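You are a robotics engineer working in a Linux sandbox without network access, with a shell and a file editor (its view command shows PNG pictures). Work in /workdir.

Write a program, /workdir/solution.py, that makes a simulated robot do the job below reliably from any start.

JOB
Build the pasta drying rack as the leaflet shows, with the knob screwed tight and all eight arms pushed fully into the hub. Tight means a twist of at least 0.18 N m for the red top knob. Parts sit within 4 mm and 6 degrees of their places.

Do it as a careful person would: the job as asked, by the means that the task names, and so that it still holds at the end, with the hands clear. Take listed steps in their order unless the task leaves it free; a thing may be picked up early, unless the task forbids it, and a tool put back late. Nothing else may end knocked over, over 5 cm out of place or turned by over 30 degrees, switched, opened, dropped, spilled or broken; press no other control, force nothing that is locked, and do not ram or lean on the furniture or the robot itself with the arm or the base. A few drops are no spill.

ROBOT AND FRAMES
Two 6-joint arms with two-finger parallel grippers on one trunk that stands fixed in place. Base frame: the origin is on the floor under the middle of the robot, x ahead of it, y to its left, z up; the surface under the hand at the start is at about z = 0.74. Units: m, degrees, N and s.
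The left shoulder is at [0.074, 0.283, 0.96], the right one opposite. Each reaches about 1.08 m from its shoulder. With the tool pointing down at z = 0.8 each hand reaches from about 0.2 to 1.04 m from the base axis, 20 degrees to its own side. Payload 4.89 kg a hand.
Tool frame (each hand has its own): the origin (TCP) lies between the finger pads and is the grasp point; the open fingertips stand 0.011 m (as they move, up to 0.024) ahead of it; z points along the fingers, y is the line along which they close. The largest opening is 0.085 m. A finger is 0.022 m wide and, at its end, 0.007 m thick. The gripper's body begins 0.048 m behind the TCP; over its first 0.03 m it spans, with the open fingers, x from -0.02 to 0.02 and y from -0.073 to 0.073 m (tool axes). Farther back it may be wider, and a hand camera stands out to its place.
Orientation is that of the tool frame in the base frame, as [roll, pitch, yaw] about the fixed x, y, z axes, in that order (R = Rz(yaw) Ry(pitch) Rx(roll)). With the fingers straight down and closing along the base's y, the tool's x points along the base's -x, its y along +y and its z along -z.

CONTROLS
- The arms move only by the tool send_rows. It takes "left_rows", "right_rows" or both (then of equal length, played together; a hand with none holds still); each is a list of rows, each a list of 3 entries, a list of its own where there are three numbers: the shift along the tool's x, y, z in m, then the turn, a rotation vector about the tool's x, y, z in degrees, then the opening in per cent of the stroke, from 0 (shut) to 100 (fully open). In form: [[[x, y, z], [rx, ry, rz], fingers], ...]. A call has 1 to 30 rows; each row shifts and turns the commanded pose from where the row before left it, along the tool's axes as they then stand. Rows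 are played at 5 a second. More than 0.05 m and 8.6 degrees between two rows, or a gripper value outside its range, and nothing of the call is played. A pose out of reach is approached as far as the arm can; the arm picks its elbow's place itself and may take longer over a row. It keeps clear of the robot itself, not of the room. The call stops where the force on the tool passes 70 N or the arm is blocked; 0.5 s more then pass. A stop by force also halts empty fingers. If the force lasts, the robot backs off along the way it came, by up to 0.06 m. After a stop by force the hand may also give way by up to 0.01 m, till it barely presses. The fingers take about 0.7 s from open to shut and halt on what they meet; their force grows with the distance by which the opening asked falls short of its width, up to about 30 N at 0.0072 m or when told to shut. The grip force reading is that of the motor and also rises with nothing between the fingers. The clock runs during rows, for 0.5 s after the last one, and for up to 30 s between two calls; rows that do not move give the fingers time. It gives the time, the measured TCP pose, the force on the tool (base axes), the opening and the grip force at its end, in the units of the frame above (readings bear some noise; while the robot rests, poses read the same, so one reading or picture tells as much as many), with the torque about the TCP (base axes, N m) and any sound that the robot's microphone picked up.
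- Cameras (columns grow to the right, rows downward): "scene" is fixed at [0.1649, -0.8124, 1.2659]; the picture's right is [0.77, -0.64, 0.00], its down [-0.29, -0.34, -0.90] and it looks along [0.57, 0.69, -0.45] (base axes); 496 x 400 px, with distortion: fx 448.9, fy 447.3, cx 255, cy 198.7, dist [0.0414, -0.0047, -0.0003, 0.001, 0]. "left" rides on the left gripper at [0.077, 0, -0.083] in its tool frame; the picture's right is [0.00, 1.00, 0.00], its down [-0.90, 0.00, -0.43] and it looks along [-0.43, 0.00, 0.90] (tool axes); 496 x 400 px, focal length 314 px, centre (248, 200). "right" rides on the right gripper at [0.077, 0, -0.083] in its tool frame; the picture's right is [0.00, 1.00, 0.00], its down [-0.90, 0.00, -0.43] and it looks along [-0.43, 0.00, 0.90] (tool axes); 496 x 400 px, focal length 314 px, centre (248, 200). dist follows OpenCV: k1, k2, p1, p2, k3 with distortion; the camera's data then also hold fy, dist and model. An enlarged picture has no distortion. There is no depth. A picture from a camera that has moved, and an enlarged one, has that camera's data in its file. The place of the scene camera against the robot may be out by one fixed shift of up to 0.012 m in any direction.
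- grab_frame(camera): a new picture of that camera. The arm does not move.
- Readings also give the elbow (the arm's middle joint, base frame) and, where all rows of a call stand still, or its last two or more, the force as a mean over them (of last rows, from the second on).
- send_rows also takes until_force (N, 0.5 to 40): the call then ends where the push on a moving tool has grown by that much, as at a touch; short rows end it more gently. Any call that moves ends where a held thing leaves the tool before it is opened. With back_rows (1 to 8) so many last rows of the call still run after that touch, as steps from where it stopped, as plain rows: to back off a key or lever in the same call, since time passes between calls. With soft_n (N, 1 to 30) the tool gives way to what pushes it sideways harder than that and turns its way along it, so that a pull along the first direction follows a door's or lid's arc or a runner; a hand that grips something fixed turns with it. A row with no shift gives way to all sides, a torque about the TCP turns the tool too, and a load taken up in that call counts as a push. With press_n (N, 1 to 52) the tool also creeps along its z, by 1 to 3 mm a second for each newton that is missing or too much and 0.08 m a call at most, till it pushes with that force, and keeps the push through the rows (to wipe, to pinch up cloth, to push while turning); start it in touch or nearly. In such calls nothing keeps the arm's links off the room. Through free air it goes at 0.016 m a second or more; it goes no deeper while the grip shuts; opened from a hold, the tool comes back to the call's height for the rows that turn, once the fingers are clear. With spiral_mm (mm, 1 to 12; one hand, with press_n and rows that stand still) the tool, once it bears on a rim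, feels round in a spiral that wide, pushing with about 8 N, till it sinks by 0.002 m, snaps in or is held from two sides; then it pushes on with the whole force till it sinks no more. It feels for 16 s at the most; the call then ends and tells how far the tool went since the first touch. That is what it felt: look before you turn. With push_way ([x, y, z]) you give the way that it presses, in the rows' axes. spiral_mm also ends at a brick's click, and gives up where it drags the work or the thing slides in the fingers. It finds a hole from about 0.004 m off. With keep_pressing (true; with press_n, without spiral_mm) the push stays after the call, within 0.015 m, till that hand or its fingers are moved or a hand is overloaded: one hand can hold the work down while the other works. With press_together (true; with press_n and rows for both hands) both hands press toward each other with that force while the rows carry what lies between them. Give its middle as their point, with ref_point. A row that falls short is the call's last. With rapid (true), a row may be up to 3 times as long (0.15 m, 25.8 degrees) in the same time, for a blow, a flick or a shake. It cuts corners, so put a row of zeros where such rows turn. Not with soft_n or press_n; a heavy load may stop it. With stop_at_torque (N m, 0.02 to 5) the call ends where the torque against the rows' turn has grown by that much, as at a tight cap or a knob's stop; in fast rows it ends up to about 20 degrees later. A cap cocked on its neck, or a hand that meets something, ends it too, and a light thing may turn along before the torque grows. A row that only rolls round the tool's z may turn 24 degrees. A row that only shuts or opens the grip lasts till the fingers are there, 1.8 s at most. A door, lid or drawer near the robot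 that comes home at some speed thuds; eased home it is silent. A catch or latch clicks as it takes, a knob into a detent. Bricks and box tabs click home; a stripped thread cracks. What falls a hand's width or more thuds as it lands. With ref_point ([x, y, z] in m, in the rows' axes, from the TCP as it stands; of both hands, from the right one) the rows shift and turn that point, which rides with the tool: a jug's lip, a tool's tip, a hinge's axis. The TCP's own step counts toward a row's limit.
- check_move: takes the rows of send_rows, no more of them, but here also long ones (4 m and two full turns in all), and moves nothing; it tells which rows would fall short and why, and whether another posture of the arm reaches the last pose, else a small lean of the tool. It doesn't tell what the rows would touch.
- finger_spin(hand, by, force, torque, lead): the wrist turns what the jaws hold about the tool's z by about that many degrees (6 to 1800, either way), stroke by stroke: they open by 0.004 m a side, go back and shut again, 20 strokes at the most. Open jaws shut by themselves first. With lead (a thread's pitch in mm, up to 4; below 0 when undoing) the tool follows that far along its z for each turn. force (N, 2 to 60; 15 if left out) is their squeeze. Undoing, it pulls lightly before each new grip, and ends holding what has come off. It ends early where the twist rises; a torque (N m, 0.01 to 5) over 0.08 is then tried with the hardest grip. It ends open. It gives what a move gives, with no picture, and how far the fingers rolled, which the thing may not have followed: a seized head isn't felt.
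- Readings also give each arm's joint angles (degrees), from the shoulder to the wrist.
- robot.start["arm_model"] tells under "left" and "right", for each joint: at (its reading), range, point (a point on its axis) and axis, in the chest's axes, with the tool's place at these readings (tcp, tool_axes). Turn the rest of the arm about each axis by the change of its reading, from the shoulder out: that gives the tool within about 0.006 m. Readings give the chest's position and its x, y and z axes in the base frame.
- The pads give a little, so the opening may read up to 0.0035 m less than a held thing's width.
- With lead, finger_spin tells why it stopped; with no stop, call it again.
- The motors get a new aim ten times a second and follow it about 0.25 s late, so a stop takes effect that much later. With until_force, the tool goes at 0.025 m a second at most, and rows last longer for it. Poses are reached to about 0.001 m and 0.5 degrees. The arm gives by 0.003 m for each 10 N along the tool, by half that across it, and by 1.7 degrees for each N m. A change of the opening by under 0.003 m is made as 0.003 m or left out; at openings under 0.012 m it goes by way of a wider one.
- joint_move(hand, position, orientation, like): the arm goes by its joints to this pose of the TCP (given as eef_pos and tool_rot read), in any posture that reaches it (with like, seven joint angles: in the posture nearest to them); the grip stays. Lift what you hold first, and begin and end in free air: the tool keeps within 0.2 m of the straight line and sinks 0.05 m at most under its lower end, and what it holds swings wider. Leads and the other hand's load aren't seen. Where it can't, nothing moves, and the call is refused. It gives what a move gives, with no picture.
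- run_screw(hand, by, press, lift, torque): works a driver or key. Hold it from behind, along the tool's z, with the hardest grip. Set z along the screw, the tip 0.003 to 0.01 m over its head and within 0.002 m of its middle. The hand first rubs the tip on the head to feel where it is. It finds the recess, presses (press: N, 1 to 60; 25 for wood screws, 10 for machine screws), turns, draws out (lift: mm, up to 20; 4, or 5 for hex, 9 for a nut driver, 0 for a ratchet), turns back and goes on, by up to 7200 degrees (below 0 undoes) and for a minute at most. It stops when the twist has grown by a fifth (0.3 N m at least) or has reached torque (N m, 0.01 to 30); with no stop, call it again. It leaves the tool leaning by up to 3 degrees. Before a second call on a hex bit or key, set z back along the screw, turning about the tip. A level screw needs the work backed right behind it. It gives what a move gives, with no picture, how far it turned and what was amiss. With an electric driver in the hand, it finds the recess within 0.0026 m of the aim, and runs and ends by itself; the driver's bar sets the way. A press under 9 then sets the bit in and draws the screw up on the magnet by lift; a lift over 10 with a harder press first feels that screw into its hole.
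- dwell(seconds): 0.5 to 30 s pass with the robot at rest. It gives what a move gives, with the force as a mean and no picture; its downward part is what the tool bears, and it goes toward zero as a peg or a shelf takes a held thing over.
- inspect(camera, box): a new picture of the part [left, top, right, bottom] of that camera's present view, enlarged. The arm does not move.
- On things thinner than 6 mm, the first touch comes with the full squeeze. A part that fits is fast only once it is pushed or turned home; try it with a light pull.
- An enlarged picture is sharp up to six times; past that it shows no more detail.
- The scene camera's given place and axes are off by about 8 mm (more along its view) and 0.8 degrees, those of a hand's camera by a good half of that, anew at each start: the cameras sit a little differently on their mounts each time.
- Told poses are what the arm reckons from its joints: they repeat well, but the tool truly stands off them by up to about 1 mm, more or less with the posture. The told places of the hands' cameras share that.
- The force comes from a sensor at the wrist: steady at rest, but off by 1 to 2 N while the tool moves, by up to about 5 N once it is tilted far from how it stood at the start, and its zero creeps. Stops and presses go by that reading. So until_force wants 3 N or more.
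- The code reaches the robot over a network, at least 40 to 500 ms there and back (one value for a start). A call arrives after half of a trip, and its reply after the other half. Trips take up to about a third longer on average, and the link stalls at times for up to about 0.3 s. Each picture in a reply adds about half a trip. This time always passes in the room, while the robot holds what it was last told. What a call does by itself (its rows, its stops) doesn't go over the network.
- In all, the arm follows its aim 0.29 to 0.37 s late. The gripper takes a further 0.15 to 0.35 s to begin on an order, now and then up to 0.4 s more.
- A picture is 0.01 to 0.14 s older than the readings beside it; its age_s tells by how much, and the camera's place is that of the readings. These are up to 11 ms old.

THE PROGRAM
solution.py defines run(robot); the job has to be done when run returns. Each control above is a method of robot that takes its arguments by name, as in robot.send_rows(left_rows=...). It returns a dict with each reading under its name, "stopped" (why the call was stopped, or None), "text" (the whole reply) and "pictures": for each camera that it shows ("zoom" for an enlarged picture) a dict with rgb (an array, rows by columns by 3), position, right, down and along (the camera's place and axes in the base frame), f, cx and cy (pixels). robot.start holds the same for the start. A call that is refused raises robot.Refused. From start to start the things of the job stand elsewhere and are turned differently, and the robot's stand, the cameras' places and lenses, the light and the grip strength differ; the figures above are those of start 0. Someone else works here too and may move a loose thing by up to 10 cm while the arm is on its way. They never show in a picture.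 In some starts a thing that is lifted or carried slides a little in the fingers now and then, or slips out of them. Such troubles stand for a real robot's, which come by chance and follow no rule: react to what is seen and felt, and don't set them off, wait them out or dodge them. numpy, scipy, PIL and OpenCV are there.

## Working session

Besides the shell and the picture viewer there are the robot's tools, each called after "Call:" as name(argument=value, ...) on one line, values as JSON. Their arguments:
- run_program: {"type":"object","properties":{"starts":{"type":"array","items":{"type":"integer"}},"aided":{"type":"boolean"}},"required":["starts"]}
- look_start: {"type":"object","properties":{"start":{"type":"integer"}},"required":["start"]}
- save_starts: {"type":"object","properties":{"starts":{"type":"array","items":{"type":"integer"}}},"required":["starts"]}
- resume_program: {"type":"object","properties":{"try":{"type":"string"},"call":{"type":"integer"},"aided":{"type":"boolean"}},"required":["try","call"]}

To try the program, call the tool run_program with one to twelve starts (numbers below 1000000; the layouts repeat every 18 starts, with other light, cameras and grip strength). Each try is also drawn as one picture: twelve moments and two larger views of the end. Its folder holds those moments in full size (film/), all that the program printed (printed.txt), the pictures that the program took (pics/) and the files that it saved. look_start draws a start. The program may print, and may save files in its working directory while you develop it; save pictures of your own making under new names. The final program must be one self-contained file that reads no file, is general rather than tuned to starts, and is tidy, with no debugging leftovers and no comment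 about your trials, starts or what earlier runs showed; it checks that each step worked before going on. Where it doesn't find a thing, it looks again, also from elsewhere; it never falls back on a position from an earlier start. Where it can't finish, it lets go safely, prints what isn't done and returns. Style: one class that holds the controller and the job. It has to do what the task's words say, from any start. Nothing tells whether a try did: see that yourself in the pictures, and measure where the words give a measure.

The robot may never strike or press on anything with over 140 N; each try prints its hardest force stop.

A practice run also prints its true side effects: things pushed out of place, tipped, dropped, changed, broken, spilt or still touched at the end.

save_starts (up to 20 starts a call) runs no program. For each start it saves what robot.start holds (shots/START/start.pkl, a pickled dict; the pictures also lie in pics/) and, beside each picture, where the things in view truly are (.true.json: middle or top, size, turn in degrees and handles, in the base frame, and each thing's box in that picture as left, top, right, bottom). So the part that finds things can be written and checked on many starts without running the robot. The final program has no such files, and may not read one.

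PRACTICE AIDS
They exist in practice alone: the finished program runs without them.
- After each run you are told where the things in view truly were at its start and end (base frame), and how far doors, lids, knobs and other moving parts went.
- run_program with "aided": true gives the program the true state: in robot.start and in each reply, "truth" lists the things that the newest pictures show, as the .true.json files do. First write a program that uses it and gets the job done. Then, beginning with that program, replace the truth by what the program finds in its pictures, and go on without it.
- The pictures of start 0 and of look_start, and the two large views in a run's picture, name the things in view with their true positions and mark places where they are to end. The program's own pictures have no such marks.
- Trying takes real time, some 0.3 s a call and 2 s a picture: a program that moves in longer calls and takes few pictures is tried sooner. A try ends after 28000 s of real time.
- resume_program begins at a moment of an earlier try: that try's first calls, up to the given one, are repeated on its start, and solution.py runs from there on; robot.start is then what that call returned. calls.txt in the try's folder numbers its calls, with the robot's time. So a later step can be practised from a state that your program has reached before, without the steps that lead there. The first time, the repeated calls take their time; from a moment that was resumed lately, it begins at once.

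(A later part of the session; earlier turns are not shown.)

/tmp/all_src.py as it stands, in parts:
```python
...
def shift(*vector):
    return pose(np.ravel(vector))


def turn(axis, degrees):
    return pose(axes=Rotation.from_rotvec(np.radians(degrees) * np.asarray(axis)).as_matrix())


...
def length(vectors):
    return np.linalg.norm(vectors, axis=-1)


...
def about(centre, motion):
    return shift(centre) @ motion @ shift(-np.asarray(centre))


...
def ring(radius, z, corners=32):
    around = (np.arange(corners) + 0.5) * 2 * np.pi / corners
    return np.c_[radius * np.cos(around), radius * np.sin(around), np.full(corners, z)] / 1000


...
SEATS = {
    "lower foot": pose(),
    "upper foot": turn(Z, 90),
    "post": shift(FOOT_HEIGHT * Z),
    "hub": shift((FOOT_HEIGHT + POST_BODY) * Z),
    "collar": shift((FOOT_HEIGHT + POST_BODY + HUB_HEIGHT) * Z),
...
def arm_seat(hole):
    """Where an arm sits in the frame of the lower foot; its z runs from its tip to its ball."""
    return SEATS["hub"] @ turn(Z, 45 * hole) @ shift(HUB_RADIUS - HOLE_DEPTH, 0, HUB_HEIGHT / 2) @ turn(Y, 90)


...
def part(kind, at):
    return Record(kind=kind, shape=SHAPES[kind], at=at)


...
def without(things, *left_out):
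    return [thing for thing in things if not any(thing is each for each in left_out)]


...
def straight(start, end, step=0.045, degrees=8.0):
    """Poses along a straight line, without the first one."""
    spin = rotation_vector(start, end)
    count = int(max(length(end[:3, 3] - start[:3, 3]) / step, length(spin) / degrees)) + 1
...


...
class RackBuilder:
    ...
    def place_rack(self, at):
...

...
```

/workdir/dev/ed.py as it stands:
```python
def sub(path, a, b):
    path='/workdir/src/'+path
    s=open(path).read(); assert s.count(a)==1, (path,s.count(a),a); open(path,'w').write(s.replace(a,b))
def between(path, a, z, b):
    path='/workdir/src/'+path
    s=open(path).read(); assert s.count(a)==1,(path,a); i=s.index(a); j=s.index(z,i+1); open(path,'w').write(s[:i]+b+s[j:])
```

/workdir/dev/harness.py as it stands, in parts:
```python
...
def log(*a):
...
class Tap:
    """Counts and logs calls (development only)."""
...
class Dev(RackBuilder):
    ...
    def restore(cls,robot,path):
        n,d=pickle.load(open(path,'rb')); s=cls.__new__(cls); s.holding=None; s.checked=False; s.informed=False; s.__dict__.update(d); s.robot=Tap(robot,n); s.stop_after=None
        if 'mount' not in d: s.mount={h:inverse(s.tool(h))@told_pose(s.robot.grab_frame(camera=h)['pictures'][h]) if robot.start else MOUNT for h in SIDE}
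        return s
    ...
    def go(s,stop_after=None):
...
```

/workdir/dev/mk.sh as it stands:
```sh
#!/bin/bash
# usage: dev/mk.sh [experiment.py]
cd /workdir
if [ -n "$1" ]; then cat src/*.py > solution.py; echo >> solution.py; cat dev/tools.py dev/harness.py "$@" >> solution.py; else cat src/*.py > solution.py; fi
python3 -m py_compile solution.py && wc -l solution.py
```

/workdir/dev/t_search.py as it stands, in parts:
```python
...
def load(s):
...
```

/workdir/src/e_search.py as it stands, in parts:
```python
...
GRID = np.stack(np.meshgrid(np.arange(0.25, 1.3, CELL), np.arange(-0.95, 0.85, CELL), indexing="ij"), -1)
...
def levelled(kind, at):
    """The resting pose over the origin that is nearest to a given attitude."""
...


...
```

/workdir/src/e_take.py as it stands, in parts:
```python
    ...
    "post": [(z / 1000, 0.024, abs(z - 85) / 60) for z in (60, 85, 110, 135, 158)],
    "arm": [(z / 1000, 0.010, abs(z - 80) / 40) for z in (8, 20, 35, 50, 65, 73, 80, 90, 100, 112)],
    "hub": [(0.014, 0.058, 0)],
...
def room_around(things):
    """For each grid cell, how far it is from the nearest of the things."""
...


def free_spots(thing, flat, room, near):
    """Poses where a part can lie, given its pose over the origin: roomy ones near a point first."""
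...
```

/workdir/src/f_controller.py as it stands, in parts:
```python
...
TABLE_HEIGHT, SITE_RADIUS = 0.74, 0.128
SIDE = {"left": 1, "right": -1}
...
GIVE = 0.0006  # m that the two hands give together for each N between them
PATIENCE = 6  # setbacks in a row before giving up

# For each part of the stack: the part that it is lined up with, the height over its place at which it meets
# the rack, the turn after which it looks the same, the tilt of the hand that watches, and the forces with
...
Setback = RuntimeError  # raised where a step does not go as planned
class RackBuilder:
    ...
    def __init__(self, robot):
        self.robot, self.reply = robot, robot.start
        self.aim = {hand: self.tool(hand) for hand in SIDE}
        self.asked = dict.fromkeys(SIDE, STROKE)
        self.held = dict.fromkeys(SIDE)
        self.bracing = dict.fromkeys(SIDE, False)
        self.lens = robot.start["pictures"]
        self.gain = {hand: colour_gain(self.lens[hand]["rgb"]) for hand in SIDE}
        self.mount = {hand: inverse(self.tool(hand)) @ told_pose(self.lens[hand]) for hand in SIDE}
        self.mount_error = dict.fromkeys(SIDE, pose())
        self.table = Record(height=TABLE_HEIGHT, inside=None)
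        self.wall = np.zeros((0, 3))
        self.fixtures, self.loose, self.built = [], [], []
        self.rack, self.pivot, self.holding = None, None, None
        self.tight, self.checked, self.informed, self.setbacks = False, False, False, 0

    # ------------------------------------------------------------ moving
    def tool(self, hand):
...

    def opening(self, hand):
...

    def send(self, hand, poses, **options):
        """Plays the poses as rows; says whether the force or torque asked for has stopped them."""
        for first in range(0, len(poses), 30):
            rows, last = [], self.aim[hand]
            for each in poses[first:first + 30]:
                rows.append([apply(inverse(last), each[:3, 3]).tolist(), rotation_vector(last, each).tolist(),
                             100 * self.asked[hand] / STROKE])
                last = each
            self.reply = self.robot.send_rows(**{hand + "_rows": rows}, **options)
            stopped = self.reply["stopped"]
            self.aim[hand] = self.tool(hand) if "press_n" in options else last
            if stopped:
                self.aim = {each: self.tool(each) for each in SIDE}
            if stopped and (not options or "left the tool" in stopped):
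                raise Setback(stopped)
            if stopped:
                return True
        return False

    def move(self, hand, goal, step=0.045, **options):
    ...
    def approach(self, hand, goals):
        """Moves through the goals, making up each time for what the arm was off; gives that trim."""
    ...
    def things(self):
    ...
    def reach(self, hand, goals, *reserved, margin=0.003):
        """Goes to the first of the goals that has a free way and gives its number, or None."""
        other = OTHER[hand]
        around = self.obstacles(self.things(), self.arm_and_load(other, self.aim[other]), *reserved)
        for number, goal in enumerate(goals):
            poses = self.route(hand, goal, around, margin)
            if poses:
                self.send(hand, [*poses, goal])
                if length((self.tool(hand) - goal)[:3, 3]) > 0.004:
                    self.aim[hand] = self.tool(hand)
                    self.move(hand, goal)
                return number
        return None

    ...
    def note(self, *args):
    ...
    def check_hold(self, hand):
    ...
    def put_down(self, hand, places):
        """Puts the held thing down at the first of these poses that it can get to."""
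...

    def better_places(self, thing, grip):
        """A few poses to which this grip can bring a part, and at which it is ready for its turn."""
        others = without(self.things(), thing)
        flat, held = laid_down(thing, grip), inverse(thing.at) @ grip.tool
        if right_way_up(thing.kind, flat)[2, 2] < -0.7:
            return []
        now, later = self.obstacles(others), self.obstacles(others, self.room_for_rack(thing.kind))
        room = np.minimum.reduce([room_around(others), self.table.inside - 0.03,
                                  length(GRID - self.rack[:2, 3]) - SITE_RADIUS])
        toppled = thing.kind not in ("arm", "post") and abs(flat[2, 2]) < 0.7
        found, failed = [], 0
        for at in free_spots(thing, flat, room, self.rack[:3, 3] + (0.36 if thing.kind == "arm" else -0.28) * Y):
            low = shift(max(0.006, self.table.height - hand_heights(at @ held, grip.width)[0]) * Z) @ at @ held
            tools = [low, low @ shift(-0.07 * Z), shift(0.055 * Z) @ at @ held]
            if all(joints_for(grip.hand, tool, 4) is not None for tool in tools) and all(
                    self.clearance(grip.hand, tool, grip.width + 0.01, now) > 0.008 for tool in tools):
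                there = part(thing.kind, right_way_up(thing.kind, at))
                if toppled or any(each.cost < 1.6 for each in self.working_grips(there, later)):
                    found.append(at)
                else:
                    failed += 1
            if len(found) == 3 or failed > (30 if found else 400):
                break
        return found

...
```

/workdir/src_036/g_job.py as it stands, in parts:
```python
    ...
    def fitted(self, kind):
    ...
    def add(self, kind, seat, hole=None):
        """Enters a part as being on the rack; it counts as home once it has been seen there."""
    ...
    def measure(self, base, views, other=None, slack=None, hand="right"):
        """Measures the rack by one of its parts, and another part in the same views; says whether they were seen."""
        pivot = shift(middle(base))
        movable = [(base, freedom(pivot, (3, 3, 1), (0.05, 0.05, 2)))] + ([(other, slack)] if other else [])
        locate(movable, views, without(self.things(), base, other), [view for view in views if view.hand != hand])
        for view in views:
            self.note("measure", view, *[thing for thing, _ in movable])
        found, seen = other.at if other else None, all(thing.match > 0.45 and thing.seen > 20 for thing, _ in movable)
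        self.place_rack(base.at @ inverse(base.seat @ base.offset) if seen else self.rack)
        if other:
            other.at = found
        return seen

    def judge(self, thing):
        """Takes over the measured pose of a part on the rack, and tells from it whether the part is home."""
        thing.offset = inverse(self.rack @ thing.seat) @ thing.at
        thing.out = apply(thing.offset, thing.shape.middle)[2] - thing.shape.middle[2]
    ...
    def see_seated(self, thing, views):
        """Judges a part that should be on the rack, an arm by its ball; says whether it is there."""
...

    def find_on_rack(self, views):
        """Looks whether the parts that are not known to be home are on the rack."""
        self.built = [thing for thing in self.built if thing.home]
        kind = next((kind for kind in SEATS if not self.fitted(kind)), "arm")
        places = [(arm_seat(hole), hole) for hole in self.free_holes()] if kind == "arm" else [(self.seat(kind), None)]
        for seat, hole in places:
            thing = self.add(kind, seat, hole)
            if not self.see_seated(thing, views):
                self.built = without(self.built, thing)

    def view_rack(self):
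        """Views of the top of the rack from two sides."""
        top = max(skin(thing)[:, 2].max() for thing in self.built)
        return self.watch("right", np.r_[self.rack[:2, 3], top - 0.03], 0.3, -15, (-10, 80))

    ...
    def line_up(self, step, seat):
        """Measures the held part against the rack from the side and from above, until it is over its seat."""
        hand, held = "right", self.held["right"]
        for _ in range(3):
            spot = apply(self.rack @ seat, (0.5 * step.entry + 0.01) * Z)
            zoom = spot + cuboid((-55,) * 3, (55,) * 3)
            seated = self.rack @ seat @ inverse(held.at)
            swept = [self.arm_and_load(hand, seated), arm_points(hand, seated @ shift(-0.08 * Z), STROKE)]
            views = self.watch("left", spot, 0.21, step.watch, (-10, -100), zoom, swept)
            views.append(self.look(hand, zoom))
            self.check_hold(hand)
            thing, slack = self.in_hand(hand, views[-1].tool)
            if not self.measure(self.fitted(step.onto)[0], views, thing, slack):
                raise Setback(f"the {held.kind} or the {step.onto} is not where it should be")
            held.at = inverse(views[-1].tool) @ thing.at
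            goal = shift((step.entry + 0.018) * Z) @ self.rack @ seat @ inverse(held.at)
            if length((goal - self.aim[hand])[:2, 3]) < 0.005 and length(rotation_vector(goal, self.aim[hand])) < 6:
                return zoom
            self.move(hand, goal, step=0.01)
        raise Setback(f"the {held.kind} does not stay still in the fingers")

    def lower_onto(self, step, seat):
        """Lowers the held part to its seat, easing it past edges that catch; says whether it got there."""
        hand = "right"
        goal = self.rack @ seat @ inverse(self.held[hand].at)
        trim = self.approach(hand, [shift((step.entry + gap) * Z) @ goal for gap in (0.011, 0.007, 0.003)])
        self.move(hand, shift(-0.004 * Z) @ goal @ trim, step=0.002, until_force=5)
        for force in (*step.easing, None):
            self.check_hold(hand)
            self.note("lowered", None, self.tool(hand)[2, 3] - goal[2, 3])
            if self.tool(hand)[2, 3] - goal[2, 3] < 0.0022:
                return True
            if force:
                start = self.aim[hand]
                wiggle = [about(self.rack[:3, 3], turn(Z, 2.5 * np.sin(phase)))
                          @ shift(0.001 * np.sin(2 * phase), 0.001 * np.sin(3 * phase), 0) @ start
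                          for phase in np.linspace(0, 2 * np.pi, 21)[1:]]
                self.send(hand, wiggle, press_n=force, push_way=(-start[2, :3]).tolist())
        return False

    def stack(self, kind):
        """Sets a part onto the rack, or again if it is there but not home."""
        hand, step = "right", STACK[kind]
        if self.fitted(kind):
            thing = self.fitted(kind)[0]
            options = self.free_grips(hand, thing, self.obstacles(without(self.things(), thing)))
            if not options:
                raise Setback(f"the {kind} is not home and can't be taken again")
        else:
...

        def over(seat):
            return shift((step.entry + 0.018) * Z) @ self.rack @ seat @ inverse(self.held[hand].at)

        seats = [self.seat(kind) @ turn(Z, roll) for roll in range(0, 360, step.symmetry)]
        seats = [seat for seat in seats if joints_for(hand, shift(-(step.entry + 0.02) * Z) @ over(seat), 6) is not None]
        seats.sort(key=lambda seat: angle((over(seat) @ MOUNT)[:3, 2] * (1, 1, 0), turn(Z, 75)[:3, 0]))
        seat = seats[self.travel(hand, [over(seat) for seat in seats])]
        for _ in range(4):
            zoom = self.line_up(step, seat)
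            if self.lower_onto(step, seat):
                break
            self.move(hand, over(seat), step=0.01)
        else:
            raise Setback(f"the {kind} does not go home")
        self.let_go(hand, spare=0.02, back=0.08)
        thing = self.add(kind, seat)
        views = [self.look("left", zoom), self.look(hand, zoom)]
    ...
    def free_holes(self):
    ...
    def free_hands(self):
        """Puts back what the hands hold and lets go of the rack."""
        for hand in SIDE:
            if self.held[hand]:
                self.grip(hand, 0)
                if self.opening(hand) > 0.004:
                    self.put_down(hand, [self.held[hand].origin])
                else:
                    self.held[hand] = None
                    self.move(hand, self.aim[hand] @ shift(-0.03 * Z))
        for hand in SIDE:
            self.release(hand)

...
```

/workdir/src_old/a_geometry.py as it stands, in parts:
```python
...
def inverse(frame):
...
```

```bash
cd /workdir && grep -v "look \|measure left" runs/037_start53/log.txt | cut -c1-210 | sed -n 18,75p
```

```text
  [168] trim  [-0.4 -0.1  0.4] [0.1 0.1 0.4]
    [169] t=345.1 R7 [ 688  -74 1050] F [-1  0  1] o=31.5 {'until_force': 5} stopped in row 4 (right hand): the force on the tool changed by as much as was asked; the commanded pose now lies on the row's line, 
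    [170] t=362.5 R2 [ 688  -76 1051] F [-1  0  7] o=31.5 {'press_n': 10, 'spiral_mm': 3} the right tool went since the first touch: [0.0001, -0.0023, 0.0001]
PRINT (0.0015, 0) touch [1.2 0.2 6.1] after [ 1.4 -2.2  6.4] 17.4 the right tool went since the first touch: [0.0001, -0.0023, 0.0001]
    [171] t=364.0 R3 [ 688  -76 1058] F [-1 -1 -1] o=31.5  
    [172] t=370.7 L28 [ 600  -57 1107] F [-4  0  2] o=85.3  
    [174] t=377.7 L28 [ 701   14 1107] F [-1 -2  4] o=85.3  
  [176] measure right hub:0.98/318 err[ 0.8 -0.5 -0.9] knob:0.63/235 err[-0.1 -0.1 -0.7]
    [177] t=379.5 R1 [ 685  -73 1056] F [-1  0 -1] o=31.5  
  [177] trim  [-1.1 -0.5 -4.7] [-0.1 -0.  -1. ]
    [178] t=380.6 R1 [ 686  -72 1057] F [-1 -1 -1] o=31.5  
  [178] trim  [0.3 0.7 0.5] [-0.1  0.   0.1]
    [179] t=381.6 R1 [ 686  -74 1053] F [-1  0  0] o=31.5  
  [179] trim  [ 0.3 -0.9  0.4] [-0.1  0.  -0. ]
    [180] t=383.8 R7 [ 685  -73 1045] F [-1  0  1] o=31.5 {'until_force': 5} stopped in row 7 (right hand): the force on the tool changed by as much as was asked; the commanded pose now lies on the row's line, 
PRINT (-0.0008, 0.0013) touch [-1.4  1.4  0.7] after [-1.4  1.4  0.7] 0.0 stopped in row 7 (right hand): the force on the tool changed by as much as was asked; the commanded pose now lies on the row's line, as 
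    [181] t=385.4 R4 [ 686  -73 1061] F [-2 -1 -2] o=31.5  
    [182] t=392.1 L28 [ 600  -57 1107] F [-3  1  1] o=85.3  
    [184] t=399.1 L28 [ 701   14 1108] F [-1 -2  4] o=85.3  
  [186] measure right hub:0.26/324 err[  0.7  -0.1 -16.3] knob:0.73/230 err[ 0.7  0.  -1.7]
PRINT Setback: the knob or the hub is not where it should be.
  FREE HANDS
    [187] t=400.9 R1 [ 686  -72 1061] F [-1  0 -2] o=31.5  
    [188] t=403.7 R10 [ 686 -230 1040] F [-1  0  5] o=33.2  stops so far: 1, the hardest at 86 N | stopped in row 7 (right hand): the force on the tool passed its limit at 86 N (the readings are from after the 
PRINT Setback: stopped in row 7 (right hand): the force on the tool passed its limit at 86 N (the readings are from after the stop); the commanded pose is now the measured one.
  FREE HANDS
    [189] t=404.7 R1 [ 687 -229 1041] F [-1  0  4] o=33.2  stops so far: 1, the hardest at 86 N
    [190] t=406.2 R6 [ 695 -228 1024] F [-2  2  2] o=31.5  stops so far: 2, the hardest at 148 N | stopped in row 3 (right hand): the force on the tool passed its limit at 148 N (the readings are from after the
PRINT Setback: stopped in row 3 (right hand): the force on the tool passed its limit at 148 N (the readings are from after the stop); the commanded pose is now the measured one.
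  FREE HANDS
    [191] t=407.2 R1 [ 699 -234 1015] F [-1 -1 -1] o=31.5  stops so far: 2, the hardest at 148 N
    [192] t=409.4 R6 [ 705 -230  901] F [ 0 -2  5] o=31.5  stops so far: 3, the hardest at 148 N | stopped in row 6 (right hand): the force on the tool passed its limit at 84 N (the readings are from after the 
PRINT Setback: stopped in row 6 (right hand): the force on the tool passed its limit at 84 N (the readings are from after the stop); the commanded pose is now the measured one.
  FREE HANDS
    [193] t=410.3 R1 [ 706 -230  902] F [-1 -1  3] o=31.5  stops so far: 3, the hardest at 148 N
    [194] t=411.9 R3 [ 705 -231  898] F [-1 -2  6] o=31.5  stops so far: 4, the hardest at 148 N | stopped in row 3 (right hand): the force on the tool passed its limit at 84 N (the readings are from after the 
PRINT Setback: stopped in row 3 (right hand): the force on the tool passed its limit at 84 N (the readings are from after the stop); the commanded pose is now the measured one.
  FREE HANDS
    [195] t=412.9 R1 [ 706 -232  899] F [-1 -1  3] o=31.5  stops so far: 4, the hardest at 148 N
    [196] t=414.5 R3 [ 705 -232  896] F [ 0 -2  6] o=31.5  stops so far: 5, the hardest at 148 N | stopped in row 3 (right hand): the force on the tool passed its limit at 85 N (the readings are from after the 
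PRINT Setback: stopped in row 3 (right hand): the force on the tool passed its limit at 85 N (the readings are from after the stop); the commanded pose is now the measured one.
  FREE HANDS
    [197] t=415.5 R1 [ 705 -232  897] F [ 0 -2  4] o=31.5  stops so far: 5, the hardest at 148 N
    [198] t=416.7 R3 [ 702 -232  889] F [-1 -1 -2] o=31.5  stops so far: 6, the hardest at 148 N | stopped in row 3 (right hand): the force on the tool passed its limit at 107 N (the readings are from after the
PRINT Setback: stopped in row 3 (right hand): the force on the tool passed its limit at 107 N (the readings are from after the stop); the commanded pose is now the measured one.
    [199] t=420.7 L16 [ 421  359 1100] F [-1 -1  1] o=85.3  stops so far: 6, the hardest at 148 N
    [200] t=423.9 R12 [ 419 -462 1100] F [-1  0 -1] o=31.5  stops so far: 6, the hardest at 148 N
PRINT t 423.9 calls 200
```

View /workdir/runs/037_start53/film.png

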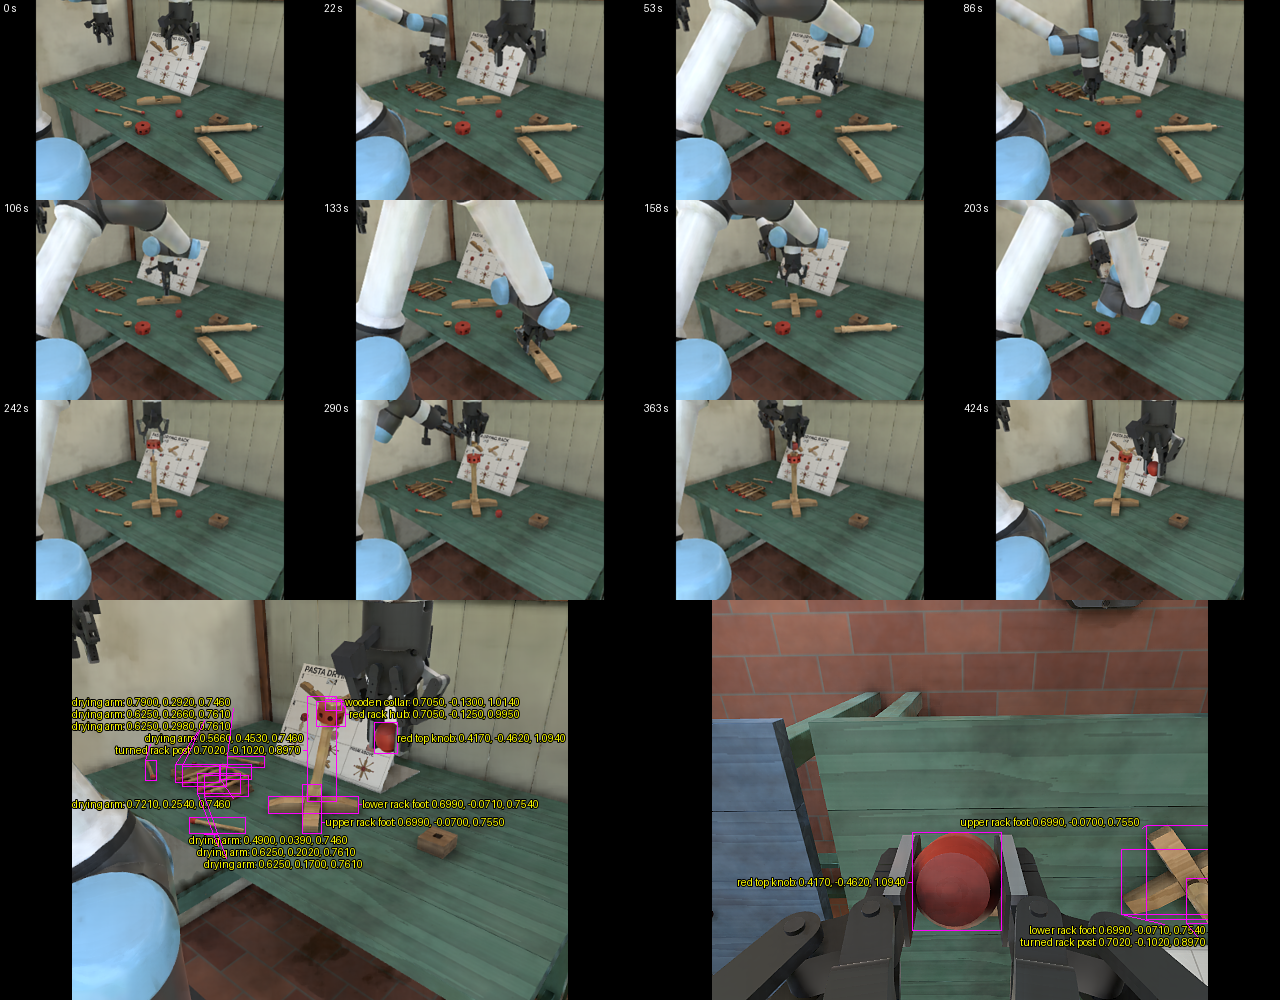

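```bash
cd /workdir && cat > /tmp/e2.py <<'EOF'
exec(open('dev/ed.py').read())
f='f_controller.py'
sub(f,'''        """Plays the poses as rows; says whether the force or torque asked for has stopped them."""
''','''        """Plays the poses as rows; says whether the force or torque asked for has stopped them.

        The way down is taken more slowly, and every way is once the robot has run into something.
        """
        poses = [each for start, end in zip([self.aim[hand], *poses], poses) for each in straight(
            start, end, 0.012 if self.wary else 0.024 if end[2, 3] < start[2, 3] - 0.015 else 0.05, 8.5)]
''')
sub(f,'''            if stopped and (not options or "left the tool" in stopped):
                raise Setback(stopped)
''','''            if stopped and "left the tool" in stopped:
                raise Setback(f"the {hand} hand has lost what it held")
            if stopped and (not options or "passed its limit" in stopped):
                self.wary = True
                raise Setback(f"the {hand} hand has run into something")
''')
sub(f,'''        self.tight, self.checked, self.informed, self.setbacks = False, False, False, 0
''','''        self.tight = self.checked = self.informed = self.wary = False
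        self.setbacks = 0
''')
sub(f,'''                if length((self.tool(hand) - goal)[:3, 3]) > 0.004:
''','''                if length((self.tool(hand) - goal)[:3, 3]) > 0.0025:
''')
sub(f,'''    def better_places(self, thing, grip):
''','''    def spots(self, thing, flat):
        """Free places on the table for a part, beside the rack and on the side of the hand that will fetch it."""
        room = np.minimum.reduce([room_around(without(self.things(), thing)), self.table.inside - 0.03,
                                  length(GRID - self.rack[:2, 3]) - SITE_RADIUS])
        return free_spots(thing, flat, room, self.rack[:3, 3] + (0.36 if thing.kind == "arm" else -0.28) * Y)

    def better_places(self, thing, grip):
''')
sub(f,'''        room = np.minimum.reduce([room_around(others), self.table.inside - 0.03,
                                  length(GRID - self.rack[:2, 3]) - SITE_RADIUS])
        toppled''','''        toppled''')
sub(f,'for at in free_spots(thing, flat, room, self.rack[:3, 3] + (0.36 if thing.kind == "arm" else -0.28) * Y):','for at in self.spots(thing, flat):')
sub(f,'''PATIENCE = 6  # setbacks in a row before giving up
''','''PATIENCE = 6  # setbacks in a row before giving up
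SIDESTEPS = np.vstack([0 * Z, ring(0.9, 0, 6)[[0, 2, 4, 1, 3, 5]]])  # where a part that meets a rim is tried
''')
f='g_job.py'
between(f,'    def lower_onto(self, step, seat):','    def stack(self, kind):','''    def ease(self, force):
        """Presses the right hand's part down while it is twisted and rocked a little."""
        start = self.aim["right"]
        wiggle = [about(self.rack[:3, 3], turn(Z, 2.5 * np.sin(phase)))
                  @ shift(0.001 * np.sin(2 * phase), 0.001 * np.sin(3 * phase), 0) @ start
                  for phase in np.linspace(0, 2 * np.pi, 21)[1:]]
        self.send("right", wiggle, press_n=force, push_way=(-start[2, :3]).tolist())

    def lower_onto(self, step, seat):
        """Lowers the held part to its seat, stepping aside from a rim; says whether it got there."""
        hand = "right"
        seated = self.rack @ seat @ inverse(self.held[hand].at)

        def height():
            self.check_hold(hand)
            self.note("lowered", None, self.tool(hand)[2, 3] - seated[2, 3])
            return self.tool(hand)[2, 3] - seated[2, 3]

        for aside in SIDESTEPS:
            goal = shift(aside) @ seated
            trim = self.approach(hand, [shift((step.entry + gap) * Z) @ goal for gap in (0.011, 0.007, 0.003)])
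            self.move(hand, shift(-0.004 * Z) @ goal @ trim, step=0.002, until_force=5)
            for force in step.easing:
                if height() < 0.0018:
                    return True
                self.ease(force)
                if height() > max(step.entry - 0.003, 0.0035):
                    break
            else:
                return height() < 0.0035
        return False

''')
sub(f,'''        for _ in range(4):
            zoom = self.line_up(step, seat)''','''        for _ in range(3):
            zoom = self.line_up(step, seat)''')
sub(f,'''        if other:
            other.at = found
        return seen
''','''        if other:
            other.at = found
        if base.match <= 0.45 and not self.tight:
            for thing in self.built[list(SEATS).index(base.kind):]:
                thing.home = False
        return seen
''')
sub(f,'''        """Measures the rack by one of its parts, and another part in the same views; says whether they were seen."""
''','''        """Measures the rack by one of its parts, and another part in the same views; says whether they were seen.

        A part of the loose stack that is not seen no longer counts as home, nor does what lies on it.
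        """
''')
between(f,'    def find_on_rack(self, views):','    def view_rack(self):','''    def find_on_rack(self, views):
        """Looks, from the bottom up, whether the parts that are not known to be home are on the rack."""
        self.built = [thing for thing in self.built if thing.home]
        places = [(kind, self.seat(kind), None) for kind in SEATS if not self.fitted(kind)]
        for kind, seat, hole in places or [("arm", arm_seat(hole), hole) for hole in self.free_holes()]:
            thing = self.add(kind, seat, hole)
            if not self.see_seated(thing, views):
                self.built = without(self.built, thing)
            if places and not thing.home:
                break

''')
sub(f,'''                    self.put_down(hand, [self.held[hand].origin])
''','''                    thing = part(self.held[hand].kind, self.held[hand].origin)
                    self.put_down(hand, [thing.at, *self.spots(thing, levelled(thing.kind, thing.at))[:40]])
''')
EOF
python3 /tmp/e2.py; sed -i 's/s.informed=False; s.__dict__/s.informed=False; s.wary=False; s.__dict__/' dev/harness.py; grep -n "def look_again" -A 14 src/g_job.py
```

```text
93:    def look_again(self):
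94-        """Finds the rack and all the loose parts afresh."""
95-        if len(self.built) < 2:
96-            self.built = []
97-        views = [view for hand in SIDE for view in self.overview(hand)]
98-        if self.built:
99-            self.find_rack(views)
100-            views += self.view_rack()
101-            self.find_rack(views)
102-            self.find_on_rack(views)
103-        self.find_loose(views)
104-
105-    # ------------------------------------------------------------ the feet, the post and what goes on it
106-
107-    def seat(self, kind):
```

```bash
cd /workdir && python3 - <<'EOF'
exec(open('dev/ed.py').read())
sub('g_job.py','self.built[list(SEATS).index(base.kind):]','self.built[max(list(SEATS).index(base.kind), 1):]')
EOF
cat >> dev/harness.py <<'EOF'
def checkpoint_for(robot,pattern='*'):
    import glob
    t=robot.start['time_s']; best=None
    for f in sorted(glob.glob(f'/workdir/runs/{pattern}/log.txt')):
        for l in open(f):
            if l.startswith('CHECKPOINT') and abs(float(l.split()[-1])-t)<0.06:
                p=f.replace('log.txt',f'ck_{l.split()[1]}.pkl'); d=pickle.load(open(p,'rb'))[1]['reply']
                if length(np.subtract(d['left_eef_pos'],robot.start['left_eef_pos']))<0.002: best=p
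    return best
EOF
cat > dev/any.py <<'EOF'
def run(robot):
    if robot.start['time_s']<0.01: return Dev(Tap(robot)).go()
    Dev.restore(robot,checkpoint_for(robot,'0[3-9]*')).go()
EOF
dev/mk.sh dev/any.py
```

```text
2111 solution.py
```

Call:
resume_program(try="036_start52", call=504, aided=true)

```text
start 52: the program crashed; ended at 994 s after 0 calls; force stops 0; side effects: pr hub is still touched; picture: runs/038_start52/film.png
truly, at the start (base frame, m): lower rack foot middle [0.778, -0.026, 0.754], turned -97.0 degrees; upper rack foot middle [0.771, -0.203, 0.754], turned -73.0 degrees; turned rack post middle [0.69, -0.43, 0.757], turned 177.0 degrees; red rack hub middle [0.629, -0.365, 0.754], turned -101.0 degrees; wooden collar middle [0.586, -0.064, 0.746], turned 170.0 degrees; drying arm middle [0.725, 0.362, 0.761], turned 180.0 degrees; drying arm middle [0.71, 0.428, 0.746], turned 4.0 degrees; drying arm middle [0.591, 0.191, 0.746], turned -56.0 degrees; drying arm middle [0.725, 0.266, 0.761], turned 180.0 degrees; drying arm middle [0.725, 0.234, 0.761], turned 180.0 degrees; drying arm middle [0.603, 0.083, 0.746], turned -20.0 degrees; drying arm middle [0.687, -0.056, 0.746], turned 69.0 degrees; drying arm middle [0.866, 0.068, 0.746], turned -78.0 degrees; red top knob middle [0.625, -0.452, 0.755], turned 45.0 degrees
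truly, at the end (base frame, m): lower rack foot middle [0.721, -0.157, 0.754], turned -41.0 degrees; upper rack foot middle [0.721, -0.157, 0.754], turned -41.0 degrees; turned rack post middle [0.72, -0.157, 0.882], turned -132.0 degrees; red rack hub middle [0.72, -0.156, 0.982], turned 45.0 degrees; wooden collar middle [0.72, -0.156, 1.002], turned -54.0 degrees; drying arm middle [0.779, -0.097, 0.982], turned 45.0 degrees; drying arm middle [0.719, -0.073, 0.98], turned 91.0 degrees; drying arm middle [0.661, -0.215, 0.98], turned -135.0 degrees; drying arm middle [0.779, -0.215, 0.982], turned -45.0 degrees; drying arm middle [0.72, -0.24, 0.982], turned -90.0 degrees; drying arm middle [0.804, -0.156, 0.981], turned 0.0 degrees; drying arm middle [0.636, -0.156, 0.981], turned 180.0 degrees; drying arm middle [0.861, 0.13, 0.746], turned 122.0 degrees; red top knob middle [0.72, -0.156, 1.023], turned -174.0 degrees; leaflet middle [1.063, -0.066, 0.873], turned -90.0 degrees
Traceback (most recent call last):
  File "solution.py", line 2111, in run
    Dev.restore(robot,checkpoint_for(robot,'0[3-9]*')).go()
    ~~~~~~~~~~~^^^^^^^^^^^^^^^^^^^^^^^^^^^^^^^^^^^^^^^
  File "solution.py", line 2083, in restore
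    n,d=pickle.load(open(path,'rb')); s=cls.__new__(cls); s.holding=None; s.checked=False; s.informed=False; s.wary=False; s.__dict__.update(d); s.robot=Tap(robot,n); s.stop_after=None
                    ~~~~^^^^^^^^^^^
TypeError: expected str, bytes or os.PathLike object, not NoneType
```

Call:
resume_program(try="036_start59", call=486, aided=true)

```text
start 59: the program crashed; ended at 1319 s after 0 calls; force stops 0; side effects: pr hub is still touched; picture: runs/039_start59/film.png
truly, at the start (base frame, m): lower rack foot middle [0.75, -0.147, 0.754], turned -92.0 degrees; upper rack foot middle [0.925, -0.496, 0.754], turned -10.0 degrees; turned rack post middle [0.611, -0.351, 0.757], turned 155.0 degrees; red rack hub middle [0.81, -0.48, 0.754], turned 43.0 degrees; wooden collar middle [0.854, -0.123, 0.746], turned -31.0 degrees; drying arm middle [0.612, 0.317, 0.746], turned 91.0 degrees; drying arm middle [0.716, 0.396, 0.746], turned 178.0 degrees; drying arm middle [0.725, 0.298, 0.761], turned 180.0 degrees; drying arm middle [0.725, 0.266, 0.761], turned 180.0 degrees; drying arm middle [0.645, -0.063, 0.746], turned 49.0 degrees; drying arm middle [0.849, 0.155, 0.746], turned 72.0 degrees; drying arm middle [0.615, 0.17, 0.746], turned 55.0 degrees; drying arm middle [0.842, -0.11, 0.757], turned -52.0 degrees; red top knob middle [0.887, -0.296, 0.755], turned -169.0 degrees
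truly, at the end (base frame, m): lower rack foot middle [0.669, -0.087, 0.754], turned 4.0 degrees; upper rack foot middle [0.669, -0.087, 0.754], turned -176.0 degrees; turned rack post middle [0.669, -0.086, 0.882], turned -88.0 degrees; red rack hub middle [0.669, -0.086, 0.982], turned -90.0 degrees; wooden collar middle [0.669, -0.086, 1.002], turned 117.0 degrees; drying arm middle [0.668, -0.003, 0.981], turned 90.0 degrees; drying arm middle [0.716, 0.396, 0.746], turned 178.0 degrees; drying arm middle [0.727, -0.026, 0.982], turned 46.0 degrees; drying arm middle [0.752, -0.085, 0.981], turned 1.0 degrees; drying arm middle [0.61, -0.146, 0.981], turned -135.0 degrees; drying arm middle [0.728, -0.145, 0.981], turned -44.0 degrees; drying arm middle [0.669, -0.17, 0.982], turned -90.0 degrees; drying arm middle [0.585, -0.086, 0.981], turned -180.0 degrees; red top knob middle [0.669, -0.086, 1.023], turned -8.0 degrees; leaflet middle [1.017, -0.039, 0.873], turned -85.0 degrees
Traceback (most recent call last):
  File "solution.py", line 2111, in run
    Dev.restore(robot,checkpoint_for(robot,'0[3-9]*')).go()
    ~~~~~~~~~~~^^^^^^^^^^^^^^^^^^^^^^^^^^^^^^^^^^^^^^^
  File "solution.py", line 2083, in restore
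    n,d=pickle.load(open(path,'rb')); s=cls.__new__(cls); s.holding=None; s.checked=False; s.informed=False; s.wary=False; s.__dict__.update(d); s.robot=Tap(robot,n); s.stop_after=None
                    ~~~~^^^^^^^^^^^
TypeError: expected str, bytes or os.PathLike object, not NoneType
```

Call:
resume_program(try="036_start61", call=553, aided=true)

```text
start 61: the program crashed; ended at 1186 s after 0 calls; force stops 0; side effects: none; picture: runs/040_start61/film.png
truly, at the start (base frame, m): lower rack foot middle [0.872, 0.036, 0.754], turned -74.0 degrees; upper rack foot middle [0.82, -0.163, 0.754], turned -34.0 degrees; turned rack post middle [0.777, -0.051, 0.766], turned -164.0 degrees; red rack hub middle [0.678, -0.473, 0.754], turned 87.0 degrees; wooden collar middle [0.658, -0.04, 0.746], turned 82.0 degrees; drying arm middle [0.678, 0.453, 0.746], turned -167.0 degrees; drying arm middle [0.599, 0.344, 0.746], turned -35.0 degrees; drying arm middle [0.725, 0.298, 0.761], turned 180.0 degrees; drying arm middle [0.725, 0.266, 0.761], turned 180.0 degrees; drying arm middle [0.604, 0.098, 0.746], turned -113.0 degrees; drying arm middle [0.774, -0.016, 0.746], turned 87.0 degrees; drying arm middle [0.725, 0.17, 0.761], turned 180.0 degrees; drying arm middle [0.867, 0.171, 0.746], turned 134.0 degrees; red top knob middle [0.704, -0.399, 0.755], turned 20.0 degrees
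truly, at the end (base frame, m): lower rack foot middle [0.71, -0.237, 0.754], turned -41.0 degrees; upper rack foot middle [0.71, -0.237, 0.754], turned -41.0 degrees; turned rack post middle [0.71, -0.237, 0.881], turned -43.0 degrees; red rack hub middle [0.71, -0.237, 0.982], turned -135.0 degrees; wooden collar middle [0.71, -0.237, 1.002], turned -175.0 degrees; drying arm middle [0.627, -0.238, 0.981], turned -180.0 degrees; drying arm middle [0.701, 0.171, 0.763], turned -146.0 degrees; drying arm middle [0.769, -0.178, 0.982], turned 45.0 degrees; drying arm middle [0.794, -0.237, 0.981], turned 0.0 degrees; drying arm middle [0.652, -0.297, 0.981], turned -135.0 degrees; drying arm middle [0.651, -0.178, 0.981], turned 135.0 degrees; drying arm middle [0.711, -0.321, 0.981], turned -90.0 degrees; drying arm middle [0.77, -0.296, 0.981], turned -44.0 degrees; red top knob middle [0.71, -0.237, 1.023], turned 144.0 degrees
Traceback (most recent call last):
  File "solution.py", line 2111, in run
    Dev.restore(robot,checkpoint_for(robot,'0[3-9]*')).go()
    ~~~~~~~~~~~^^^^^^^^^^^^^^^^^^^^^^^^^^^^^^^^^^^^^^^
  File "solution.py", line 2083, in restore
    n,d=pickle.load(open(path,'rb')); s=cls.__new__(cls); s.holding=None; s.checked=False; s.informed=False; s.wary=False; s.__dict__.update(d); s.robot=Tap(robot,n); s.stop_after=None
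                    ~~~~^^^^^^^^^^^
TypeError: expected str, bytes or os.PathLike object, not NoneType
```

```bash
cd /workdir && sed -i 's/abs(float(l.split()\[-1\])-t)<0.06/abs(float(l.split()[-1])-t)<1.5/' dev/harness.py && cat > dev/_x.py <<'EOF'
def run(robot):
    p=checkpoint_for(robot,'0[3-9]*')
    if p: return Dev.restore(robot,p).go()
    b=Dev.restore(robot,'/workdir/runs/036_start61/ck_519.pkl'); b.robot.n=553; b.reply=robot.start
    b.aim={h:b.tool(h) for h in SIDE}; b.bracing=dict.fromkeys(SIDE,False); b.loose=[]; b.place_rack(b.rack@turn(Z,-45))
    b.go()
EOF
dev/mk.sh dev/_x.py
```

```text
2114 solution.py
```

Call:
resume_program(try="036_start52", call=504, aided=true)

```text
start 52: the program ran to its end; ended at 1125 s after 68 calls; force stops 0; side effects: none; picture: runs/041_start52/film.png
truly, at the start (base frame, m): lower rack foot middle [0.778, -0.026, 0.754], turned -97.0 degrees; upper rack foot middle [0.771, -0.203, 0.754], turned -73.0 degrees; turned rack post middle [0.69, -0.43, 0.757], turned 177.0 degrees; red rack hub middle [0.629, -0.365, 0.754], turned -101.0 degrees; wooden collar middle [0.586, -0.064, 0.746], turned 170.0 degrees; drying arm middle [0.725, 0.362, 0.761], turned 180.0 degrees; drying arm middle [0.71, 0.428, 0.746], turned 4.0 degrees; drying arm middle [0.591, 0.191, 0.746], turned -56.0 degrees; drying arm middle [0.725, 0.266, 0.761], turned 180.0 degrees; drying arm middle [0.725, 0.234, 0.761], turned 180.0 degrees; drying arm middle [0.603, 0.083, 0.746], turned -20.0 degrees; drying arm middle [0.687, -0.056, 0.746], turned 69.0 degrees; drying arm middle [0.866, 0.068, 0.746], turned -78.0 degrees; red top knob middle [0.625, -0.452, 0.755], turned 45.0 degrees
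truly, at the end (base frame, m): lower rack foot middle [0.721, -0.157, 0.754], turned -85.0 degrees; upper rack foot middle [0.721, -0.157, 0.754], turned -85.0 degrees; turned rack post middle [0.721, -0.157, 0.881], turned -177.0 degrees; red rack hub middle [0.721, -0.157, 0.982], turned 0.0 degrees; wooden collar middle [0.721, -0.158, 1.002], turned -99.0 degrees; drying arm middle [0.804, -0.157, 0.982], turned 0.0 degrees; drying arm middle [0.779, -0.097, 0.981], turned 46.0 degrees; drying arm middle [0.637, -0.157, 0.98], turned -180.0 degrees; drying arm middle [0.721, -0.241, 0.981], turned -90.0 degrees; drying arm middle [0.662, -0.216, 0.982], turned -135.0 degrees; drying arm middle [0.78, -0.216, 0.981], turned -45.0 degrees; drying arm middle [0.662, -0.098, 0.981], turned 135.0 degrees; drying arm middle [0.721, -0.074, 0.981], turned 90.0 degrees; red top knob middle [0.721, -0.157, 1.023], turned 141.0 degrees
Setback: the arm is not between the fingers.
The rack is built.
t 1124.6 calls 572
```

Call:
resume_program(try="036_start59", call=486, aided=true)

```text
start 59: the program ran to its end; ended at 1361 s after 23 calls; force stops 0; side effects: pr arm is still touched; picture: runs/042_start59/film.png
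truly, at the start (base frame, m): lower rack foot middle [0.75, -0.147, 0.754], turned -92.0 degrees; upper rack foot middle [0.925, -0.496, 0.754], turned -10.0 degrees; turned rack post middle [0.611, -0.351, 0.757], turned 155.0 degrees; red rack hub middle [0.81, -0.48, 0.754], turned 43.0 degrees; wooden collar middle [0.854, -0.123, 0.746], turned -31.0 degrees; drying arm middle [0.612, 0.317, 0.746], turned 91.0 degrees; drying arm middle [0.716, 0.396, 0.746], turned 178.0 degrees; drying arm middle [0.725, 0.298, 0.761], turned 180.0 degrees; drying arm middle [0.725, 0.266, 0.761], turned 180.0 degrees; drying arm middle [0.645, -0.063, 0.746], turned 49.0 degrees; drying arm middle [0.849, 0.155, 0.746], turned 72.0 degrees; drying arm middle [0.615, 0.17, 0.746], turned 55.0 degrees; drying arm middle [0.842, -0.11, 0.757], turned -52.0 degrees; red top knob middle [0.887, -0.296, 0.755], turned -169.0 degrees
truly, at the end (base frame, m): lower rack foot middle [0.669, -0.087, 0.754], turned 4.0 degrees; upper rack foot middle [0.669, -0.087, 0.754], turned -176.0 degrees; turned rack post middle [0.669, -0.087, 0.881], turned -88.0 degrees; red rack hub middle [0.669, -0.087, 0.982], turned -90.0 degrees; wooden collar middle [0.669, -0.087, 1.002], turned 117.0 degrees; drying arm middle [0.668, -0.003, 0.981], turned 90.0 degrees; drying arm middle [0.468, 0.359, 1.096], turned 180.0 degrees; drying arm middle [0.727, -0.027, 0.982], turned 46.0 degrees; drying arm middle [0.752, -0.086, 0.981], turned 1.0 degrees; drying arm middle [0.61, -0.146, 0.981], turned -134.0 degrees; drying arm middle [0.728, -0.145, 0.981], turned -44.0 degrees; drying arm middle [0.669, -0.17, 0.981], turned -90.0 degrees; drying arm middle [0.585, -0.087, 0.981], turned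 -180.0 degrees; red top knob middle [0.669, -0.087, 1.023], turned -8.0 degrees
Setback: the arm is not in the fingers as it should be.
Setback: the arm is not in the fingers as it should be.
Setback: the arm is not in the fingers as it should be.
Setback: the arm is not in the fingers as it should be.
Setback: the arm is not in the fingers as it should be.
Setback: the arm is not in the fingers as it should be.
Setback: the arm is not in the fingers as it should be.
Not done: push in arm 8, look the rack over.
t 1360.7 calls 509
```

Call:
resume_program(try="036_start61", call=553, aided=true)

```text
start 61: the program ran to its end; ended at 1252 s after 33 calls; force stops 0; side effects: pr arm is still touched; picture: runs/043_start61/film.png
truly, at the start (base frame, m): lower rack foot middle [0.872, 0.036, 0.754], turned -74.0 degrees; upper rack foot middle [0.82, -0.163, 0.754], turned -34.0 degrees; turned rack post middle [0.777, -0.051, 0.766], turned -164.0 degrees; red rack hub middle [0.678, -0.473, 0.754], turned 87.0 degrees; wooden collar middle [0.658, -0.04, 0.746], turned 82.0 degrees; drying arm middle [0.678, 0.453, 0.746], turned -167.0 degrees; drying arm middle [0.599, 0.344, 0.746], turned -35.0 degrees; drying arm middle [0.725, 0.298, 0.761], turned 180.0 degrees; drying arm middle [0.725, 0.266, 0.761], turned 180.0 degrees; drying arm middle [0.604, 0.098, 0.746], turned -113.0 degrees; drying arm middle [0.774, -0.016, 0.746], turned 87.0 degrees; drying arm middle [0.725, 0.17, 0.761], turned 180.0 degrees; drying arm middle [0.867, 0.171, 0.746], turned 134.0 degrees; red top knob middle [0.704, -0.399, 0.755], turned 20.0 degrees
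truly, at the end (base frame, m): lower rack foot middle [0.71, -0.237, 0.754], turned -41.0 degrees; upper rack foot middle [0.71, -0.237, 0.754], turned -41.0 degrees; turned rack post middle [0.71, -0.237, 0.881], turned -43.0 degrees; red rack hub middle [0.71, -0.237, 0.982], turned -135.0 degrees; drying arm middle [0.627, -0.238, 0.981], turned -180.0 degrees; drying arm middle [0.372, 0.359, 1.098], turned 1.0 degrees; drying arm middle [0.794, -0.237, 0.981], turned 0.0 degrees; drying arm middle [0.652, -0.297, 0.981], turned -135.0 degrees; drying arm middle [0.651, -0.178, 0.981], turned 135.0 degrees; drying arm middle [0.711, -0.321, 0.981], turned -90.0 degrees; drying arm middle [0.77, -0.296, 0.981], turned -44.0 degrees
Setback: no arm is to be seen.
Setback: the arm is not in the fingers as it should be.
Setback: the arm is not in the fingers as it should be.
Setback: the arm is not in the fingers as it should be.
Setback: the arm is not in the fingers as it should be.
Setback: the arm is not in the fingers as it should be.
Setback: the arm is not in the fingers as it should be.
Not done: push in arm 8, look the rack over.
t 1251.7 calls 586
```

```bash
cd /workdir && grep -v "look " runs/042_start59/log.txt | cut -c1-170 | head -40;  grep -v "look " runs/041_start52/log.txt | cut -c1-170 | head -16; grep -v "look " runs/043_start61/log.txt | cut -c1-170 | sed -n 14,34p
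```

```text
  aside arm [0.715 0.397 0.748]
    [487] t=1321.7 R1 [ 669  -92 1008] F [0 0 0] o=78.0  
    [488] t=1323.1 R2 [ 668 -118 1072] F [0 0 0] o=78.0  
    [489] t=1326.7 R13 [ 421 -458 1101] F [0 0 0] o=78.0  
    [490] t=1332.5 L24 [712 395 870] F [ 0  0 -1] o=34.1  
  [491] confirm left arm:1.00/251 err[-0.1  0.8 -0.1]
    [492] t=1334.8 L4 [687 396 804] F [ 0  0 -1] o=34.1  
    [493] t=1337.4 L2 [672 397 766] F [ 0 -1 -1] o=34.1 {'until_force': 6} 
  [494] confirm left arm:0.99/242 err[ 0.5  0.4 -1.4]
    [495] t=1339.7 L1 [672 397 767] F [ 0 -1  0] o=14.9  
    [496] t=1341.3 L3 [672 397 821] F [ 0  0 -1] o=14.9  
PRINT Setback: the arm is not in the fingers as it should be.
  FREE HANDS
    [497] t=1342.5 L1 [672 397 821] F [ 0  0 -1] o=14.9  
    [498] t=1344.0 L2 [672 397 821] F [ 0  0 -1] o=14.9  
PRINT Setback: the arm is not in the fingers as it should be.
  FREE HANDS
    [499] t=1345.2 L1 [672 397 821] F [ 0  0 -1] o=14.9  
    [500] t=1346.6 L2 [672 397 821] F [ 0  0 -1] o=14.9  
PRINT Setback: the arm is not in the fingers as it should be.
  FREE HANDS
    [501] t=1347.8 L1 [672 397 821] F [ 0  0 -1] o=14.9  
    [502] t=1349.3 L2 [672 397 821] F [ 0  0 -1] o=14.9  
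PRINT Setback: the arm is not in the fingers as it should be.
  FREE HANDS
    [503] t=1350.5 L1 [672 397 821] F [ 0  0 -1] o=14.9  
    [504] t=1351.9 L2 [672 397 821] F [ 0  0 -1] o=14.9  
PRINT Setback: the arm is not in the fingers as it should be.
  FREE HANDS
    [505] t=1353.1 L1 [672 397 821] F [ 0  0 -1] o=14.9  
    [506] t=1354.5 L2 [672 397 821] F [ 0  0 -1] o=14.9  
PRINT Setback: the arm is not in the fingers as it should be.
  FREE HANDS
    [507] t=1355.7 L1 [672 397 821] F [ 1  0 -1] o=14.9  
    [508] t=1357.2 L2 [672 397 821] F [ 0  0 -1] o=14.9  
PRINT Setback: the arm is not in the fingers as it should be.
    [509] t=1360.7 L12 [ 420  359 1098] F [ 0  0 -1] o=14.9  
PRINT t 1360.7 calls 509
  aside arm [0.867 0.133 0.738]
    [505] t=996.5 R1 [ 720 -162 1006] F [1 0 1] o=78.4  
    [506] t=997.5 R2 [ 719 -188 1072] F [1 0 1] o=78.4  
    [507] t=1000.8 R13 [ 421 -458 1101] F [1 0 1] o=78.4  
    [508] t=1004.7 L16 [886  97 874] F [1 0 1] o=33.9  
    [509] t=1005.5 L1 [886 100 875] F [0 0 0] o=33.9  
  [510] confirm left arm:0.83/230 err[1.2 0.8 0.7]
    [511] t=1007.0 L4 [890  88 805] F [0 0 1] o=33.9  
    [512] t=1009.2 L2 [889  88 765] F [0 0 0] o=33.9 {'until_force': 6} 
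  [513] confirm left arm:0.50/254 err[ 1.9 -0.4 -0.1]
    [514] t=1010.6 L3 [890  86 875] F [0 0 0] o=33.9  
PRINT Setback: the arm is not between the fingers.
  FREE HANDS
    [515] t=1013.8 L12 [ 650  381 1139] F [0 0 0] o=85.1  
    [517] t=1016.1 L8 [ 650   91 1139] F [0 0 0] o=85.1  
    [519] t=1019.2 L12 [ 420  360 1100] F [0 0 0] o=85.1  
  [567] stock left tray:0.49/617 block:0.86/115 arm:0.90/230
  aside arm [0.701 0.171 0.763]
    [568] t=1221.4 R13 [ 421 -460 1100] F [1 0 0] o=85.1  
    [569] t=1227.6 L27 [712 179 886] F [-1  1  0] o=34.4  
  [570] confirm left arm:0.97/251 err[-2.  -0.8 -3.2]
    [571] t=1229.6 L4 [684 160 822] F [-1  1  1] o=34.4  
    [572] t=1232.0 L2 [667 149 788] F [0 1 0] o=34.4 {'until_force': 6} 
  [573] confirm left arm:0.84/359 err[-2.2 -1.1 -0.9]
    [574] t=1234.0 L1 [667 149 788] F [0 1 0] o=15.2  
    [575] t=1235.4 L3 [667 149 843] F [-1  0  0] o=15.2  
PRINT Setback: the arm is not in the fingers as it should be.
  FREE HANDS
    [576] t=1236.4 L1 [667 149 843] F [-1  0  0] o=15.2  
    [577] t=1237.7 L2 [667 149 843] F [-1  0  0] o=15.2  
PRINT Setback: the arm is not in the fingers as it should be.
  FREE HANDS
    [578] t=1238.7 L1 [667 149 843] F [-1  0  0] o=15.2  
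    [579] t=1240.0 L2 [667 149 843] F [-1  0  0] o=15.2  
PRINT Setback: the arm is not in the fingers as it should be.
  FREE HANDS
    [580] t=1241.0 L1 [667 149 843] F [-1  0  0] o=15.2  
```

```bash
cd /workdir && python3 - <<'EOF'
exec(open('dev/ed.py').read())
sub('e_take.py','for z in (8, 20, 35, 50, 65, 73, 80, 90, 100, 112)]','for z in (8, 20, 35, 50, 65, 73, 80, 90, 100)] + [(0.123, 0.015, 1.5)]')
sub('g_job.py','''                    thing = part(self.held[hand].kind, self.held[hand].origin)
''','''                    self.held[hand].width = self.opening(hand)
                    thing = part(self.held[hand].kind, self.held[hand].origin)
''')
EOF
dev/mk.sh dev/_x.py
```

```text
2115 solution.py
```

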